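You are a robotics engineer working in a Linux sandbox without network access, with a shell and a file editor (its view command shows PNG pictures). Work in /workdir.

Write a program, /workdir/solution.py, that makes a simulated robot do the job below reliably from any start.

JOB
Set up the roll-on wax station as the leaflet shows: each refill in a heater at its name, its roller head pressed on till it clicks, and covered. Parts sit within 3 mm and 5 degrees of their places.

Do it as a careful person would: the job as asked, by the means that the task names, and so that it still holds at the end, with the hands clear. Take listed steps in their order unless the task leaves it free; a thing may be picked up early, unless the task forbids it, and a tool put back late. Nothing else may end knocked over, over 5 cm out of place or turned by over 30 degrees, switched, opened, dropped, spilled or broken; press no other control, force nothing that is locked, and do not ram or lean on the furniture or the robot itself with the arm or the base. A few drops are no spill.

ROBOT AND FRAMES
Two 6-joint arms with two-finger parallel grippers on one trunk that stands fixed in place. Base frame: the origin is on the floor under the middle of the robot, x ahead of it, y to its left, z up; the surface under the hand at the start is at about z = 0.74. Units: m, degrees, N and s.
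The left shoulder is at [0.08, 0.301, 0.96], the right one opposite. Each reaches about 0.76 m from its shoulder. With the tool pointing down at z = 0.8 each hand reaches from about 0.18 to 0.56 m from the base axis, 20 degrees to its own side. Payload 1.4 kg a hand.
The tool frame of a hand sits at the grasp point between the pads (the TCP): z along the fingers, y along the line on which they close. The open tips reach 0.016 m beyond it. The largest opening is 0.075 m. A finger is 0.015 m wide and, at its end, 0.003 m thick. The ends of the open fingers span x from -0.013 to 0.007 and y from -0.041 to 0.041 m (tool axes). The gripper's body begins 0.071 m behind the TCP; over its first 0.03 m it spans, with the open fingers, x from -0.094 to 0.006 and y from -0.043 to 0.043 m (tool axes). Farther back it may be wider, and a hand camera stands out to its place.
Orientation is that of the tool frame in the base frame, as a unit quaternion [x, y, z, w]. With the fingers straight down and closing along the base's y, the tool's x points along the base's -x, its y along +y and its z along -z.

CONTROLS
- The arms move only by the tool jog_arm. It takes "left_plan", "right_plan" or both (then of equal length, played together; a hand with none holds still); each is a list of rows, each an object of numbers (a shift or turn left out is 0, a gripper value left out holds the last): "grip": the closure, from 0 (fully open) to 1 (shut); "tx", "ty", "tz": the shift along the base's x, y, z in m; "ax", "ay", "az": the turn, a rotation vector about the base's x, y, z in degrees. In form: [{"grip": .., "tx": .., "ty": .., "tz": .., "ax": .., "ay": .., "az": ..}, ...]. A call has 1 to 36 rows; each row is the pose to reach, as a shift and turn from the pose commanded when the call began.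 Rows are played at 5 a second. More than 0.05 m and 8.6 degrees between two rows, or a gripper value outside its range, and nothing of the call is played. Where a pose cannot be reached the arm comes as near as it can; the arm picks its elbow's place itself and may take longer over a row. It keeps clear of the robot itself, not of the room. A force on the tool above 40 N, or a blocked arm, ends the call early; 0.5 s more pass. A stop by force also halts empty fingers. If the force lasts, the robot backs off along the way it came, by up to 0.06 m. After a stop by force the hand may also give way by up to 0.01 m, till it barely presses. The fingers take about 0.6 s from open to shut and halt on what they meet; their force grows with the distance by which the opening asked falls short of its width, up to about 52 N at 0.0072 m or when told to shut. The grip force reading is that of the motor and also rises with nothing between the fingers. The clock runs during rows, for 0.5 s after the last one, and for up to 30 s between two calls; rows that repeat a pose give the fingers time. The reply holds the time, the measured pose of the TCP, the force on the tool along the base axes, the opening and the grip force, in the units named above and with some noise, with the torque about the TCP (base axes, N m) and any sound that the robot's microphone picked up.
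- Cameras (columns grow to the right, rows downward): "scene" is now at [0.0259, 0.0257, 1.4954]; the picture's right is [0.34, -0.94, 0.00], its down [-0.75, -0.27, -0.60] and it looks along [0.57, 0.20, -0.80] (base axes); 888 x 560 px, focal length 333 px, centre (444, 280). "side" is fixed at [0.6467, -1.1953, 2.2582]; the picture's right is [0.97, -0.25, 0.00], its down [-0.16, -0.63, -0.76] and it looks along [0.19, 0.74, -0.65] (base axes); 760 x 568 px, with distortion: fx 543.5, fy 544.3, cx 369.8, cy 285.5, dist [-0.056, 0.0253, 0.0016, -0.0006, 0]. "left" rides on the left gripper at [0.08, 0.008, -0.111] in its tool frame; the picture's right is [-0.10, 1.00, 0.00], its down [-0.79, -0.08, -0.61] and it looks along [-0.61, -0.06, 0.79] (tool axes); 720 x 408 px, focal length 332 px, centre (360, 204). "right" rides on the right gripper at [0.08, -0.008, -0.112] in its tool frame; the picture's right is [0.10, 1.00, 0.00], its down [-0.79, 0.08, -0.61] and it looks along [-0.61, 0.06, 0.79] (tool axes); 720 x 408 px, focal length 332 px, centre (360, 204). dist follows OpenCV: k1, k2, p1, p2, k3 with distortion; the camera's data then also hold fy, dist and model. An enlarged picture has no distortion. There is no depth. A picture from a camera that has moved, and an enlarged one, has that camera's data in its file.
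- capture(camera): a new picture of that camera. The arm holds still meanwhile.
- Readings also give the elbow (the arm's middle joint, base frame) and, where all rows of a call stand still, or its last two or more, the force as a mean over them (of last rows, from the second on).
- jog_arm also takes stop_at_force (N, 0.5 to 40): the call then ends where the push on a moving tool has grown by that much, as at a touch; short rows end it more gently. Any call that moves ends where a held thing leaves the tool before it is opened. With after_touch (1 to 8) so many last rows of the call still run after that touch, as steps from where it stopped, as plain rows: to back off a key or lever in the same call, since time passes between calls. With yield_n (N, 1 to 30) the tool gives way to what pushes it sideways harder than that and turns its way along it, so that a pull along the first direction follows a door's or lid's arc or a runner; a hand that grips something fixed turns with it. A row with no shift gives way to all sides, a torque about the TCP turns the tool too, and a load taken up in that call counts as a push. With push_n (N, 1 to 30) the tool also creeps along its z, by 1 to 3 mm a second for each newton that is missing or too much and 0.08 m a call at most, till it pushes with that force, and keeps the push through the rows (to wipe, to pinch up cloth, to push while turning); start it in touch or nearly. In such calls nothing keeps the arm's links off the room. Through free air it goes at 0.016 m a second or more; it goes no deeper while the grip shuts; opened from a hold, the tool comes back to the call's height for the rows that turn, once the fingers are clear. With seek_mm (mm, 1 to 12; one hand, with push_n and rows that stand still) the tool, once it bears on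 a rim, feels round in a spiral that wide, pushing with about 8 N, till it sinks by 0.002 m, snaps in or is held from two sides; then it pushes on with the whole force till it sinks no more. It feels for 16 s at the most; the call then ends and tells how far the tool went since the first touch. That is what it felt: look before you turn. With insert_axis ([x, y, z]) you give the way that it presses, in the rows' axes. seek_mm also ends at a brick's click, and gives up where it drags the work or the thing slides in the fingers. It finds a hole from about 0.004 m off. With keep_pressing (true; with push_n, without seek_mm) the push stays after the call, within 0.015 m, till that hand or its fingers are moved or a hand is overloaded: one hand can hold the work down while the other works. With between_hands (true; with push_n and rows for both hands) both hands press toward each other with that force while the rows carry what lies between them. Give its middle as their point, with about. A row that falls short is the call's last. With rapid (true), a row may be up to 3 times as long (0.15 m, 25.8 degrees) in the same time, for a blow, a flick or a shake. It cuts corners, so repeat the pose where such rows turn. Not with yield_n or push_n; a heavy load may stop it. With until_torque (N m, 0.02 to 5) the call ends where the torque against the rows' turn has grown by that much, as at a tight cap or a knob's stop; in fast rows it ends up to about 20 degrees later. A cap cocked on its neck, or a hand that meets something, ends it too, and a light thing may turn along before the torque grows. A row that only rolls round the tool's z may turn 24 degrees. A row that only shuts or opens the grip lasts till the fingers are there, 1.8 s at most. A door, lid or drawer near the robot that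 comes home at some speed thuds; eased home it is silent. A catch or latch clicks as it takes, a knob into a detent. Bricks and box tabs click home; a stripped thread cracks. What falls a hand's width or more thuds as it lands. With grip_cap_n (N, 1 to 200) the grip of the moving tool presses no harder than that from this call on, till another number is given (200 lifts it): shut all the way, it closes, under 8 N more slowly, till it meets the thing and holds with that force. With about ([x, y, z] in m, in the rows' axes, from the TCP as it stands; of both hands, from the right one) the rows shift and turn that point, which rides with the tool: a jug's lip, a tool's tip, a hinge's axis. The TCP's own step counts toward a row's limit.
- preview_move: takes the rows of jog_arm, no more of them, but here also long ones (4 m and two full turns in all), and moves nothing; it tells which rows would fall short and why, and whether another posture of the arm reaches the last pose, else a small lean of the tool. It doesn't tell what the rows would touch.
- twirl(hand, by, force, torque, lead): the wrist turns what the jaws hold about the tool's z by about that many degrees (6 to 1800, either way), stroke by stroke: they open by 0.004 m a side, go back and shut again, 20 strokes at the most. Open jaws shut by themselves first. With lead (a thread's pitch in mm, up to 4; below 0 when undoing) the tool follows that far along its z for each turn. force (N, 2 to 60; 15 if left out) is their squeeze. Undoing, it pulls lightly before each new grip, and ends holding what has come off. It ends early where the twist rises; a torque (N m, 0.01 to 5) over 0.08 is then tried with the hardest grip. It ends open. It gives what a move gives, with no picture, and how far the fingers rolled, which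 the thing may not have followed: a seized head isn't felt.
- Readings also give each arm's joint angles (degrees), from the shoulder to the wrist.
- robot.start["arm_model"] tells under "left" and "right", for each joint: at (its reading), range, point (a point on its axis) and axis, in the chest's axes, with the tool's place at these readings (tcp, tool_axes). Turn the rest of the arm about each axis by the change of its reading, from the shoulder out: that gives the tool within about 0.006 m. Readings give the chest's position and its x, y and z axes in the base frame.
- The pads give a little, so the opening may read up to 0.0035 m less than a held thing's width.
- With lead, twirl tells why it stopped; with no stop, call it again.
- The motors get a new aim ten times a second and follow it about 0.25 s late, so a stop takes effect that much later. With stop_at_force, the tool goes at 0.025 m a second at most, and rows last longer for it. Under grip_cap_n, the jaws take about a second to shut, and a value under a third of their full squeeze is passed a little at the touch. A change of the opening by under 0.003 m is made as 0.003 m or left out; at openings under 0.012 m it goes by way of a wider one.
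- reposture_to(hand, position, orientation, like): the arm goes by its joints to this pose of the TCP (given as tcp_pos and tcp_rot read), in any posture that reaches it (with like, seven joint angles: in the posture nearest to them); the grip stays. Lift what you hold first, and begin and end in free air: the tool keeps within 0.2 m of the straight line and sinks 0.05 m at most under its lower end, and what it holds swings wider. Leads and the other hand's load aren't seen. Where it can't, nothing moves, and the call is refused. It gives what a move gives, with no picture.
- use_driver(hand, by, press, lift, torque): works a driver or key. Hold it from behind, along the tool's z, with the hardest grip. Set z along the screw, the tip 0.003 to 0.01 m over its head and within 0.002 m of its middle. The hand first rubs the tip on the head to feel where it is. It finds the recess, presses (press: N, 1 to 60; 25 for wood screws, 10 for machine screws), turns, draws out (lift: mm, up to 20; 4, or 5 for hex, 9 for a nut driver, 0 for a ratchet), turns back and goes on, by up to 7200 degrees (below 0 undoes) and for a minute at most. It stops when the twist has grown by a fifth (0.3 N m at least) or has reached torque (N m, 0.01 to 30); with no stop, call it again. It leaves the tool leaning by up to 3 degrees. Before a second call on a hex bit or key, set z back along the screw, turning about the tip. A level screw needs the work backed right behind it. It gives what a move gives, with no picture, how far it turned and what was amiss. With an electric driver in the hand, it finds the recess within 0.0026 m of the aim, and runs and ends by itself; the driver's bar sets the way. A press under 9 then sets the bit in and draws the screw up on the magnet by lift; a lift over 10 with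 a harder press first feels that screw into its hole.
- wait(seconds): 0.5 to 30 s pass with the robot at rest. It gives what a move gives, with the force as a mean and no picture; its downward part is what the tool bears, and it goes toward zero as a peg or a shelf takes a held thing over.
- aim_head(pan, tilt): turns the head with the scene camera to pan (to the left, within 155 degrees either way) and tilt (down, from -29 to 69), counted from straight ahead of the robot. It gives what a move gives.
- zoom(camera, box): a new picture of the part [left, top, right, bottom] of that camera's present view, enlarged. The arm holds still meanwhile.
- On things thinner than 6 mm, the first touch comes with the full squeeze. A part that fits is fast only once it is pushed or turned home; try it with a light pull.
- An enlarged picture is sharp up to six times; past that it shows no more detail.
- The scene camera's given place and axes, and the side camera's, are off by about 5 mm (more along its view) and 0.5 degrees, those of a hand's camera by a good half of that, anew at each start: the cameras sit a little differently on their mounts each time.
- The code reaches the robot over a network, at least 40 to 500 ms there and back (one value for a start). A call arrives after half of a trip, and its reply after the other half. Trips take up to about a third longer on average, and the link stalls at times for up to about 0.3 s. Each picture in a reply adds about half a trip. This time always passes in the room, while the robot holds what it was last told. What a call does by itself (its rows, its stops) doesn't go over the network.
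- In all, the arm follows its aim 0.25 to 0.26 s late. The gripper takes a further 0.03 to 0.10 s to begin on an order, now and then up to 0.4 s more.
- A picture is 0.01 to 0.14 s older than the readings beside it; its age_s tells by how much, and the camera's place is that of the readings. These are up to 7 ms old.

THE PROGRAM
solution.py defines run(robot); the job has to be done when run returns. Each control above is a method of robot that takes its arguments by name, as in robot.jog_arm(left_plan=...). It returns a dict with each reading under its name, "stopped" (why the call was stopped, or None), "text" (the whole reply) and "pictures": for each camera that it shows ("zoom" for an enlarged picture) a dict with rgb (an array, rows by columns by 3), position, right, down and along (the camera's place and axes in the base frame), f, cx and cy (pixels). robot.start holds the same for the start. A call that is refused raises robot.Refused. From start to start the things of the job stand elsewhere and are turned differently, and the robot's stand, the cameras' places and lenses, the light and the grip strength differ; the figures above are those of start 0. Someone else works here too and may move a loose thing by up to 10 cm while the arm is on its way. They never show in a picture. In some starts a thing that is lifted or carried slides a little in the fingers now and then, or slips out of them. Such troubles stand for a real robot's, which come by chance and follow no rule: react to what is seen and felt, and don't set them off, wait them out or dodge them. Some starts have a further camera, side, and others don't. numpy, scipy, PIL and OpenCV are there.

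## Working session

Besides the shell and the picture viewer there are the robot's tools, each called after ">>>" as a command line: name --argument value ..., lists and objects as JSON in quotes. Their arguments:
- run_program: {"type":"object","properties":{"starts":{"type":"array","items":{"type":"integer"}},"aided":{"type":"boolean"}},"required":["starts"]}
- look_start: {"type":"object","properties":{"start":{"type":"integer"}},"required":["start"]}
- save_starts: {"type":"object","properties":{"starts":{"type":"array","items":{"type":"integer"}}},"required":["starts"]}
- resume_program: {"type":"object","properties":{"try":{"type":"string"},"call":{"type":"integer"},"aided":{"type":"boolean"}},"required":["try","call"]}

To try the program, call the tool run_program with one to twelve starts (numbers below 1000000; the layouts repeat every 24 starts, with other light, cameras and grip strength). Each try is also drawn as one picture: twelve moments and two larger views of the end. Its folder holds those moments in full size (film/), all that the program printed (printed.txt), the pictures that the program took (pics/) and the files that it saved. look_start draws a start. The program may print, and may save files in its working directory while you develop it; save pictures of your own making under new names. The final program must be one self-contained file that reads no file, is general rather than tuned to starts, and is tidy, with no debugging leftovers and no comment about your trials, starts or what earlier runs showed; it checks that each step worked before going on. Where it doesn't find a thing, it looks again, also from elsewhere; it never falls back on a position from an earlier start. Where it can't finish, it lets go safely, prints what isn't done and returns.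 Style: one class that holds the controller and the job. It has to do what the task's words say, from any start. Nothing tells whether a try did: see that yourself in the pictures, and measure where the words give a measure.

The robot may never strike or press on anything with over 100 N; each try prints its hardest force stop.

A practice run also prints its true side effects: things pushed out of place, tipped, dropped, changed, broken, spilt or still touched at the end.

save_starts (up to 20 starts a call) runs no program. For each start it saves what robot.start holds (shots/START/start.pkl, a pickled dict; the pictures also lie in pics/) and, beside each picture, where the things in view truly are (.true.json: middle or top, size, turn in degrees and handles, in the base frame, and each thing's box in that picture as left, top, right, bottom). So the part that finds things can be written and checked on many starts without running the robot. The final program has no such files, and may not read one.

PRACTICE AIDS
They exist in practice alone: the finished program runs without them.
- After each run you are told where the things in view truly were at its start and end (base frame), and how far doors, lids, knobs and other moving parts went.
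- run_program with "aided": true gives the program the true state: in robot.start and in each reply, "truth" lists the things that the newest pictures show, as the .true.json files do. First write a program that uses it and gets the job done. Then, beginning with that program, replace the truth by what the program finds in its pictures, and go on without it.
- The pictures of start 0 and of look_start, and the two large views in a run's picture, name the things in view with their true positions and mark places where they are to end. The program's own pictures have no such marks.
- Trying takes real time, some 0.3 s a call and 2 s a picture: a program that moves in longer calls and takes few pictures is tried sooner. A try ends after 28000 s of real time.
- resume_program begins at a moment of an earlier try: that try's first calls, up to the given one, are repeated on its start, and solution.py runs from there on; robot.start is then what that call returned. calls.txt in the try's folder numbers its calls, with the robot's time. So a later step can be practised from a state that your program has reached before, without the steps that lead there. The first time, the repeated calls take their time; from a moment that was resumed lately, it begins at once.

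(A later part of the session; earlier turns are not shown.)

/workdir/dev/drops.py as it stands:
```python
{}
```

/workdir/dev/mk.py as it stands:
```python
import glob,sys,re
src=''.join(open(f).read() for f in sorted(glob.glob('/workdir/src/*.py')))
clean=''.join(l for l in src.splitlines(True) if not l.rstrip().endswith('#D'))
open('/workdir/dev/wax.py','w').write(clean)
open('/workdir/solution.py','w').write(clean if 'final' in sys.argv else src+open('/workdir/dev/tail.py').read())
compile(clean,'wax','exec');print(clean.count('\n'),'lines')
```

```bash
cd /workdir && python3 dev/mk.py final && mkdir -p dev/bak/ctx13 && cp src/* dev/bak/ctx13/ 2>/dev/null; cp solution.py dev/bak/final_055.py; wc -l solution.py; awk 'length>120' solution.py | head; grep -n '#D\|note(\|sys\.\|open(\|truth\|pickle\|imwrite\|\.save' solution.py | head -20; python3 -m pyflakes solution.py 2>&1 | head; grep -n '^class \|^def \|^import\|^from' solution.py
```

```text
2011 lines
2011 solution.py
python3.13: No module named pyflakes
6:from contextlib import suppress
7:from functools import lru_cache
8:from types import SimpleNamespace as Record
10:import cv2
11:import numpy as np
12:from numpy import radians
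13:from numpy.linalg import inv, norm
14:from scipy.spatial import ConvexHull
15:from scipy.spatial.transform import Rotation
29:def pose(rotation=np.eye(3), place=(0, 0, 0)):
36:def shift(x, y, z):
40:def turn(axis, angle):
50:def twist(motion):
57:def untwist(frame):
62:def offset(frame, origin):
68:def between(start, end, share):
73:def adjoint(frame):
78:def apply(frame, points):
82:def unit(vectors):
86:def spread(length, angle):
118:def frames(joints):
126:def forward(joints):
130:def inverse(tool):
148:def torques(links, point, force):
154:def strength(joints, point, direction):
160:def deviation(joints, lag, error):
171:def hand_balls(opening):
183:def arm_balls(links):
194:def ring(length, width, radius, z, x=0, y=0, facets=3):
202:def disc(radius, z, x=0, y=0, facets=16):
207:def facing(outline):
211:def solid_edges(rings):
222:def mark_edges(outline):
227:def hull(corners):
231:def box(low, high):
236:def model(solids, marks=(), step=2.0, rests=((0, 0),), rolls=(), boxes=None, clarity=0.85, roughness=0.2):
263:def leaning(shape, place):
269:def resting(shape, spots, ways):
275:def on_both_faces(outline):
280:def head_model(top, roller, clarity=0.85):
288:def finger_model(opening):
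402:def look_up(table, kind):
407:def grasps(kind):
420:def pinches(kind):
432:def grasp_distances(kind, tool):
438:def entry(below, corner):
466:def pressings():
475:def camera_pose(data):
480:def lens_of(data):
485:def make_picture(data):
492:def project(picture, points):
496:def within(picture, pixels, border=4):
500:def hidden(planes, eye, points, slack):
508:def own_edges(shape, view):
519:def unblocked(points, blockers):
529:def past_balls(points, centres, radii):
535:def trace(picture, shape, view, index):
542:def profiles(picture, pixels, across, reach):
556:def backing(places, strengths, spot, width):
562:def match(picture, shape, view, leeway, expected, doubt, in_sight):
603:def silhouette(picture, shape, view):
613:def colour_map(picture, colour):
626:def edge_maps(tone):
636:def distinct(found, shape):
646:def scan(picture, camera, shape, colour, bounds):
670:def sweep(picture, camera, shape, colour, seed, floor, ways):
705:def gaps_to(boxes, centres, radii=0):
717:class Setback(Exception):
721:class WaxStation:
2010:def run(robot):
```

>>> run_program --starts '[108,109,110,111,112,117]'

```text
start 108: the program ran to its end; ended at 1175 s after 582 calls; force stops 1, the hardest at 40 N; side effects: none; picture: runs/055_start108/film.png
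truly, at the start (base frame, m): wax heater dock middle [0.513, -0.073, 0.759], turned -85.0 degrees; heater sleeve middle [0.508, 0.205, 0.798], turned -109.0 degrees; honey wax refill middle [0.587, -0.275, 0.807], turned -90.0 degrees; roller cover middle [0.554, 0.37, 0.757], turned -38.0 degrees; heater sleeve middle [0.626, 0.313, 0.798], turned -107.0 degrees; rose wax refill middle [0.587, -0.36, 0.807], turned -90.0 degrees; roller cover middle [0.405, 0.236, 0.758], turned 141.0 degrees; heater sleeve middle [0.683, 0.046, 0.785], turned 67.0 degrees; aloe wax refill middle [0.587, -0.445, 0.807], turned -90.0 degrees; roller cover middle [0.52, 0.119, 0.76], turned -16.0 degrees; wide roller head middle [0.392, -0.424, 0.751], turned 57.0 degrees; medium roller head middle [0.532, -0.333, 0.759], turned -78.0 degrees; narrow roller head middle [0.424, -0.353, 0.759], turned -72.0 degrees; left wax station board middle [0.532, 0.22, 0.744], turned -90.0 degrees; right wax station board middle [0.532, -0.36, 0.748], turned -90.0 degrees
truly, at the end (base frame, m): wax heater dock middle [0.513, -0.072, 0.759], turned -85.0 degrees; heater sleeve middle [0.526, -0.156, 0.804], turned 95.0 degrees; honey wax refill middle [0.511, 0.014, 0.825], turned -86.0 degrees; roller cover middle [0.518, -0.071, 0.902], turned -85.0 degrees; heater sleeve middle [0.519, -0.073, 0.804], turned -85.0 degrees; rose wax refill middle [0.519, -0.072, 0.825], turned -85.0 degrees; roller cover middle [0.526, -0.155, 0.902], turned 94.0 degrees; heater sleeve middle [0.511, 0.013, 0.804], turned -86.0 degrees; aloe wax refill middle [0.527, -0.156, 0.825], turned -86.0 degrees; roller cover middle [0.511, 0.014, 0.902], turned -87.0 degrees; wide roller head middle [0.511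, 0.014, 0.893], turned 93.0 degrees; medium roller head middle [0.519, -0.072, 0.893], turned -85.0 degrees; narrow roller head middle [0.527, -0.156, 0.893], turned 95.0 degrees; right wax station board middle [0.532, -0.36, 0.748], turned -90.0 degrees; left wax station board middle [0.532, 0.22, 0.744], turned -90.0 degrees

start 109: the program ran to its end; ended at 888 s after 479 calls; force stops 0; side effects: none; picture: runs/055_start109/film.png
truly, at the start (base frame, m): wax heater dock middle [0.518, 0.032, 0.759], turned -89.0 degrees; heater sleeve middle [0.504, 0.376, 0.798], turned 174.0 degrees; honey wax refill middle [0.594, -0.175, 0.807], turned -86.0 degrees; roller cover middle [0.44, 0.466, 0.757], turned 156.0 degrees; heater sleeve middle [0.606, 0.427, 0.798], turned 130.0 degrees; rose wax refill middle [0.6, -0.26, 0.807], turned -86.0 degrees; roller cover middle [0.531, 0.315, 0.76], turned 122.0 degrees; heater sleeve middle [0.437, 0.246, 0.798], turned 127.0 degrees; aloe wax refill middle [0.605, -0.345, 0.807], turned -86.0 degrees; roller cover middle [0.552, 0.236, 0.76], turned 97.0 degrees; wide roller head middle [0.425, -0.328, 0.753], turned -90.0 degrees; medium roller head middle [0.465, -0.199, 0.759], turned 27.0 degrees; narrow roller head middle [0.409, -0.245, 0.753], turned -137.0 degrees; left wax station board middle [0.534, 0.329, 0.744], turned -82.0 degrees; right wax station board middle [0.545, -0.264, 0.748], turned -86.0 degrees
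truly, at the end (base frame, m): wax heater dock middle [0.518, 0.032, 0.759], turned -89.0 degrees; heater sleeve middle [0.524, 0.032, 0.804], turned 91.0 degrees; honey wax refill middle [0.522, 0.119, 0.825], turned -89.0 degrees; roller cover middle [0.522, 0.119, 0.902], turned 92.0 degrees; heater sleeve middle [0.522, 0.118, 0.804], turned 91.0 degrees; rose wax refill middle [0.523, 0.031, 0.825], turned -89.0 degrees; roller cover middle [0.523, 0.032, 0.902], turned 92.0 degrees; heater sleeve middle [0.525, -0.053, 0.804], turned 91.0 degrees; aloe wax refill middle [0.524, -0.054, 0.825], turned -89.0 degrees; roller cover middle [0.525, -0.053, 0.902], turned 92.0 degrees; wide roller head middle [0.522, 0.119, 0.893], turned 92.0 degrees; medium roller head middle [0.523, 0.031, 0.893], turned 92.0 degrees; narrow roller head middle [0.524, -0.054, 0.893], turned 92.0 degrees; left wax station board middle [0.534, 0.329, 0.744], turned -82.0 degrees; right wax station board middle [0.545, -0.264, 0.748], turned -86.0 degrees
truly, parts that move: nail bar stool seat turns from 0 (shut) to 360 (open) degrees: 0 at the start, 0 to 0 on the way, 0 at the end

start 110: the program ran to its end; ended at 946 s after 521 calls; force stops 0; side effects: none; picture: runs/055_start110/film.png
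truly, at the start (base frame, m): wax heater dock middle [0.495, -0.11, 0.759], turned 91.0 degrees; heater sleeve middle [0.599, 0.266, 0.798], turned -79.0 degrees; honey wax refill middle [0.476, -0.32, 0.807], turned 73.0 degrees; roller cover middle [0.45, 0.3, 0.76], turned 149.0 degrees; heater sleeve middle [0.5, 0.131, 0.798], turned -72.0 degrees; rose wax refill middle [0.537, -0.41, 0.807], turned -90.0 degrees; roller cover middle [0.354, 0.175, 0.757], turned 175.0 degrees; heater sleeve middle [0.379, 0.243, 0.798], turned -107.0 degrees; aloe wax refill middle [0.495, -0.5, 0.807], turned 109.0 degrees; roller cover middle [0.355, 0.117, 0.758], turned 119.0 degrees; wide roller head middle [0.345, -0.525, 0.753], turned -41.0 degrees; medium roller head middle [0.377, -0.385, 0.759], turned 171.0 degrees; narrow roller head middle [0.432, -0.41, 0.763], turned -90.0 degrees; left wax station board middle [0.482, 0.176, 0.744], turned -92.0 degrees; right wax station board middle [0.482, -0.41, 0.748], turned -90.0 degrees
truly, at the end (base frame, m): wax heater dock middle [0.494, -0.108, 0.759], turned 91.0 degrees; heater sleeve middle [0.485, -0.024, 0.804], turned -89.0 degrees; honey wax refill middle [0.489, -0.194, 0.825], turned 91.0 degrees; roller cover middle [0.487, -0.024, 0.903], turned 92.0 degrees; heater sleeve middle [0.489, -0.194, 0.804], turned -89.0 degrees; rose wax refill middle [0.487, -0.108, 0.825], turned 91.0 degrees; roller cover middle [0.487, -0.107, 0.902], turned -88.0 degrees; heater sleeve middle [0.487, -0.108, 0.804], turned -89.0 degrees; aloe wax refill middle [0.485, -0.025, 0.825], turned 92.0 degrees; roller cover middle [0.49, -0.194, 0.903], turned 91.0 degrees; wide roller head middle [0.489, -0.194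, 0.894], turned 91.0 degrees; medium roller head middle [0.487, -0.108, 0.893], turned -88.0 degrees; narrow roller head middle [0.486, -0.024, 0.894], turned -88.0 degrees; right wax station board middle [0.482, -0.41, 0.748], turned -90.0 degrees; left wax station board middle [0.482, 0.176, 0.744], turned -92.0 degrees

start 111: the program ran to its end; ended at 1428 s after 603 calls; force stops 0; side effects: none; picture: runs/055_start111/film.png
truly, at the start (base frame, m): wax heater dock middle [0.485, -0.005, 0.759], turned 31.0 degrees; heater sleeve middle [0.64, 0.348, 0.798], turned 85.0 degrees; honey wax refill middle [0.579, -0.222, 0.807], turned -89.0 degrees; roller cover middle [0.416, 0.403, 0.757], turned 26.0 degrees; heater sleeve middle [0.341, 0.26, 0.757], turned -72.0 degrees; rose wax refill middle [0.579, -0.307, 0.807], turned -89.0 degrees; roller cover middle [0.558, 0.257, 0.76], turned 128.0 degrees; heater sleeve middle [0.573, 0.368, 0.798], turned -37.0 degrees; aloe wax refill middle [0.536, -0.385, 0.807], turned 74.0 degrees; roller cover middle [0.408, 0.168, 0.756], turned 104.0 degrees; wide roller head middle [0.46, -0.414, 0.759], turned -172.0 degrees; medium roller head middle [0.474, -0.223, 0.763], turned -89.0 degrees; narrow roller head middle [0.431, -0.283, 0.759], turned 96.0 degrees; left wax station board middle [0.541, 0.281, 0.744], turned -94.0 degrees; right wax station board middle [0.524, -0.307, 0.748], turned -89.0 degrees
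truly, at the end (base frame, m): wax heater dock middle [0.485, -0.005, 0.759], turned 31.0 degrees; heater sleeve middle [0.482, 0.001, 0.804], turned 31.0 degrees; honey wax refill middle [0.41, -0.045, 0.825], turned -149.0 degrees; roller cover middle [0.555, 0.045, 0.902], turned -148.0 degrees; heater sleeve middle [0.41, -0.044, 0.804], turned -149.0 degrees; rose wax refill middle [0.483, 0.001, 0.825], turned -149.0 degrees; roller cover middle [0.482, 0.001, 0.902], turned 32.0 degrees; heater sleeve middle [0.555, 0.045, 0.804], turned 31.0 degrees; aloe wax refill middle [0.556, 0.045, 0.825], turned -149.0 degrees; roller cover middle [0.409, -0.045, 0.902], turned -148.0 degrees; wide roller head middle [0.41, -0.045, 0.893], turned 32.0 degrees; medium roller head middle [0.483, 0.001, 0.893], turned 32.0 degrees; narrow roller head middle [0.556, 0.045, 0.893], turned 32.0 degrees; right wax station board middle [0.524, -0.307, 0.748], turned -89.0 degrees; left wax station board middle [0.541, 0.281, 0.744], turned -94.0 degrees
truly, parts that move: nail bar stool seat turns from 0 (shut) to 360 (open) degrees: 0 at the start, 0 to 0 on the way, 0 at the end

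start 112: the program ran to its end; ended at 759 s after 460 calls; force stops 0; side effects: none; picture: runs/055_start112/film.png
truly, at the start (base frame, m): wax heater dock middle [0.57, -0.071, 0.759], turned -125.0 degrees; heater sleeve middle [0.414, 0.338, 0.798], turned -70.0 degrees; honey wax refill middle [0.522, -0.32, 0.807], turned 179.0 degrees; roller cover middle [0.476, 0.342, 0.76], turned -99.0 degrees; heater sleeve middle [0.551, 0.314, 0.798], turned 138.0 degrees; rose wax refill middle [0.536, -0.394, 0.807], turned -157.0 degrees; roller cover middle [0.402, 0.264, 0.76], turned -39.0 degrees; heater sleeve middle [0.561, 0.129, 0.798], turned 19.0 degrees; aloe wax refill middle [0.584, -0.465, 0.807], turned -96.0 degrees; roller cover middle [0.408, 0.197, 0.76], turned -33.0 degrees; wide roller head middle [0.479, -0.455, 0.763], turned -96.0 degrees; medium roller head middle [0.436, -0.335, 0.759], turned 12.0 degrees; narrow roller head middle [0.424, -0.422, 0.759], turned 11.0 degrees; right wax station board middle [0.537, -0.375, 0.748], turned -96.0 degrees; nail oil middle [0.442, -0.412, 0.593], turned -90.0 degrees; lip balm middle [0.442, -0.325, 0.589], turned -90.0 degrees
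truly, at the end (base frame, m): wax heater dock middle [0.569, -0.073, 0.759], turned -125.0 degrees; heater sleeve middle [0.622, -0.007, 0.804], turned -125.0 degrees; honey wax refill middle [0.621, -0.007, 0.825], turned -125.0 degrees; roller cover middle [0.621, -0.007, 0.902], turned -123.0 degrees; heater sleeve middle [0.524, -0.146, 0.804], turned 55.0 degrees; rose wax refill middle [0.575, -0.076, 0.825], turned -124.0 degrees; roller cover middle [0.524, -0.146, 0.902], turned -126.0 degrees; heater sleeve middle [0.574, -0.076, 0.804], turned 55.0 degrees; aloe wax refill middle [0.523, -0.146, 0.825], turned -125.0 degrees; roller cover middle [0.575, -0.075, 0.902], turned -124.0 degrees; wide roller head middle [0.621, -0.007, 0.893], turned 56.0 degrees; medium roller head middle [0.575, -0.076, 0.893], turned 56.0 degrees; narrow roller head middle [0.523, -0.146, 0.893], turned 55.0 degrees; right wax station board middle [0.537, -0.375, 0.748], turned -96.0 degrees; left wax station board middle [0.512, 0.25, 0.744], turned -99.0 degrees
truly, parts that move: pink mailer left front ear turns from 90 (shut) to 0 (open) degrees: -0 at the start, -0 to -0 on the way, -0 at the end; pink mailer front wall turns from 90 (shut) to 0 (open) degrees: 0 at the start, 0 to 0 on the way, 0 at the end; pink mailer left outer wall turns from 90 (shut) to 0 (open) degrees: -0 at the start, -0 to -0 on the way, -0 at the end; pink mailer right outer wall turns from 90 (shut) to 0 (open) degrees: -0 at the start, -0 to -0 on the way, -0 at the end; pink mailer right inner wall turns from 90 (shut) to 0 (open) degrees: 0 at the start, 0 to 0 on the way, 0 at the end; pink mailer right front ear turns from 90 (shut) to 0 (open) degrees: -0 at the start, -0 to -0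 on the way, -0 at the end

start 117: the program ran to its end; ended at 1225 s after 611 calls; force stops 0; side effects: none; picture: runs/055_start117/film.png
truly, at the start (base frame, m): wax heater dock middle [0.454, -0.017, 0.759], turned 76.0 degrees; heater sleeve middle [0.594, 0.17, 0.798], turned 124.0 degrees; honey wax refill middle [0.559, -0.245, 0.807], turned -97.0 degrees; roller cover middle [0.489, 0.413, 0.76], turned 63.0 degrees; heater sleeve middle [0.576, 0.249, 0.798], turned 79.0 degrees; rose wax refill middle [0.55, -0.33, 0.807], turned -97.0 degrees; roller cover middle [0.494, 0.25, 0.76], turned -73.0 degrees; heater sleeve middle [0.301, 0.308, 0.757], turned -93.0 degrees; aloe wax refill middle [0.458, -0.416, 0.807], turned 61.0 degrees; roller cover middle [0.408, 0.208, 0.76], turned -93.0 degrees; wide roller head middle [0.392, -0.367, 0.759], turned -168.0 degrees; medium roller head middle [0.375, -0.225, 0.752], turned -98.0 degrees; narrow roller head middle [0.445, -0.318, 0.763], turned -97.0 degrees; left wax station board middle [0.494, 0.286, 0.744], turned -93.0 degrees; right wax station board middle [0.495, -0.323, 0.748], turned -97.0 degrees
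truly, at the end (base frame, m): wax heater dock middle [0.454, -0.017, 0.759], turned 76.0 degrees; heater sleeve middle [0.467, 0.066, 0.804], turned 76.0 degrees; honey wax refill middle [0.428, -0.098, 0.825], turned -103.0 degrees; roller cover middle [0.446, -0.016, 0.902], turned 76.0 degrees; heater sleeve middle [0.428, -0.098, 0.804], turned 77.0 degrees; rose wax refill middle [0.447, -0.017, 0.825], turned -103.0 degrees; roller cover middle [0.428, -0.097, 0.902], turned -102.0 degrees; heater sleeve middle [0.447, -0.016, 0.804], turned 77.0 degrees; aloe wax refill middle [0.467, 0.066, 0.825], turned 76.0 degrees; roller cover middle [0.467, 0.066, 0.902], turned -103.0 degrees; wide roller head middle [0.428, -0.098, 0.893], turned 78.0 degrees; medium roller head middle [0.447, -0.017, 0.893], turned -104.0 degrees; narrow roller head middle [0.467, 0.066, 0.893], turned -103.0 degrees; right wax station board middle [0.495, -0.324, 0.748], turned -97.0 degrees; left wax station board middle [0.494, 0.286, 0.744], turned -93.0 degrees
truly, parts that move: nail bar stool seat turns from 0 (shut) to 360 (open) degrees: 0 at the start, 0 to 0 on the way, 0 at the end
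```

```bash
cd /workdir && for d in runs/055_*; do echo "== $d"; cat $d/printed.txt | head -20; ls $d; done; sed -n 1,20p runs/055_start108/calls.txt
```

```text
== runs/055_start108
calls.txt
film
film.png
pics
printed.txt
solution.py
== runs/055_start109
calls.txt
film
film.png
pics
printed.txt
solution.py
== runs/055_start110
calls.txt
film
film.png
pics
printed.txt
solution.py
== runs/055_start111
calls.txt
film
film.png
pics
printed.txt
solution.py
== runs/055_start112
calls.txt
film
film.png
pics
printed.txt
solution.py
== runs/055_start117
calls.txt
film
film.png
pics
printed.txt
solution.py
1 3.4 s jog_arm
2 6.4 s jog_arm
3 12.7 s jog_arm
4 13.1 s capture
5 19.6 s jog_arm
6 20.0 s capture
7 24.7 s jog_arm
8 25.0 s capture
9 27.6 s zoom
10 28.9 s zoom
11 29.9 s zoom
12 31.3 s zoom
13 32.7 s zoom
14 33.6 s zoom
15 36.7 s zoom
16 39.3 s zoom
17 44.4 s jog_arm
18 44.8 s capture
19 46.4 s zoom
20 47.4 s zoom
```

View /workdir/runs/055_start108/film.png

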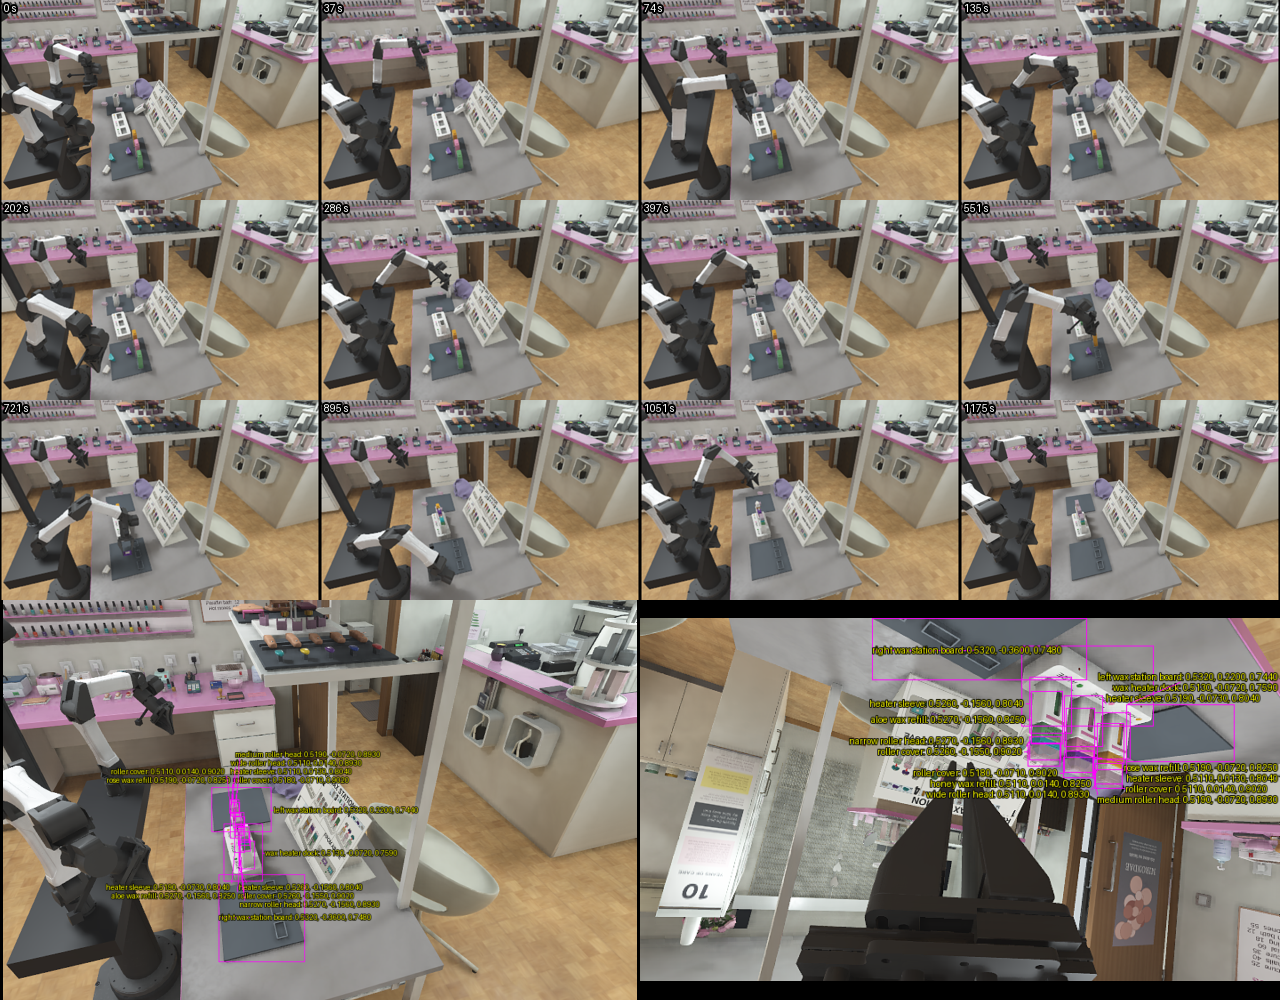

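View /workdir/runs/055_start111/film.png

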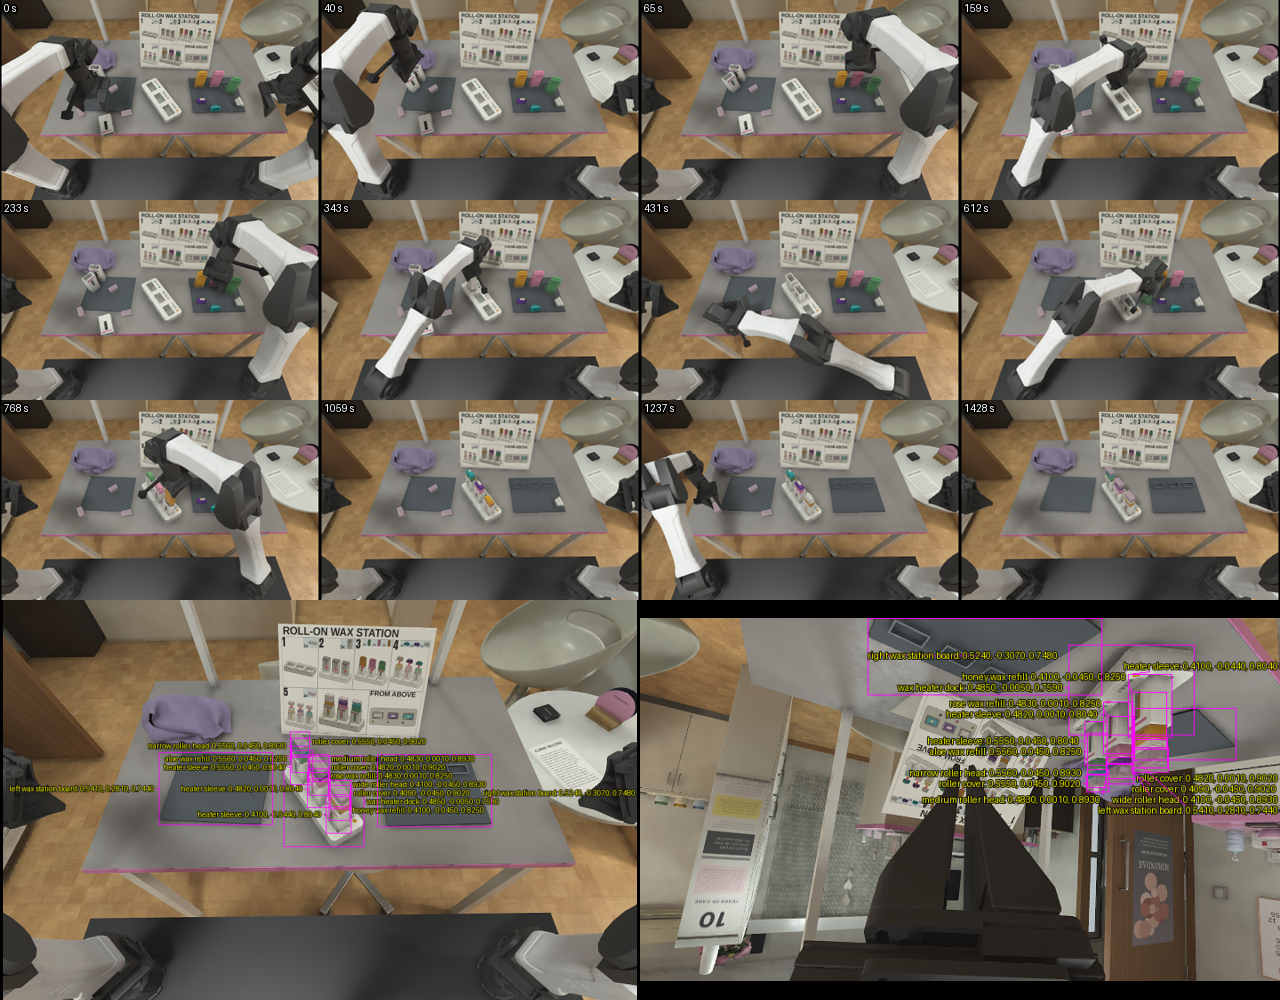

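```bash
cd /workdir && grep -v 'jog_arm$\|capture$\|zoom$' runs/055_start108/calls.txt | head -30; ls runs/055_start108/pics | wc -l; ls runs/055_start108/pics | head; ls runs/055_start108/film; ls runs | grep start12
```

```text
361 735.9 s reposture_to
502
000_left.json
000_left.png
000_right.json
000_right.png
000_scene.json
000_scene.png
000_side.json
000_side.png
006_left.json
006_left.png
00_0s.png
01_37s.png
02_74s.png
03_135s.png
04_202s.png
05_286s.png
06_397s.png
07_551s.png
08_721s.png
09_895s.png
10_1051s.png
11_1175s.png
045_start12
046_start12
047_start12
048_start12
049_start12
```

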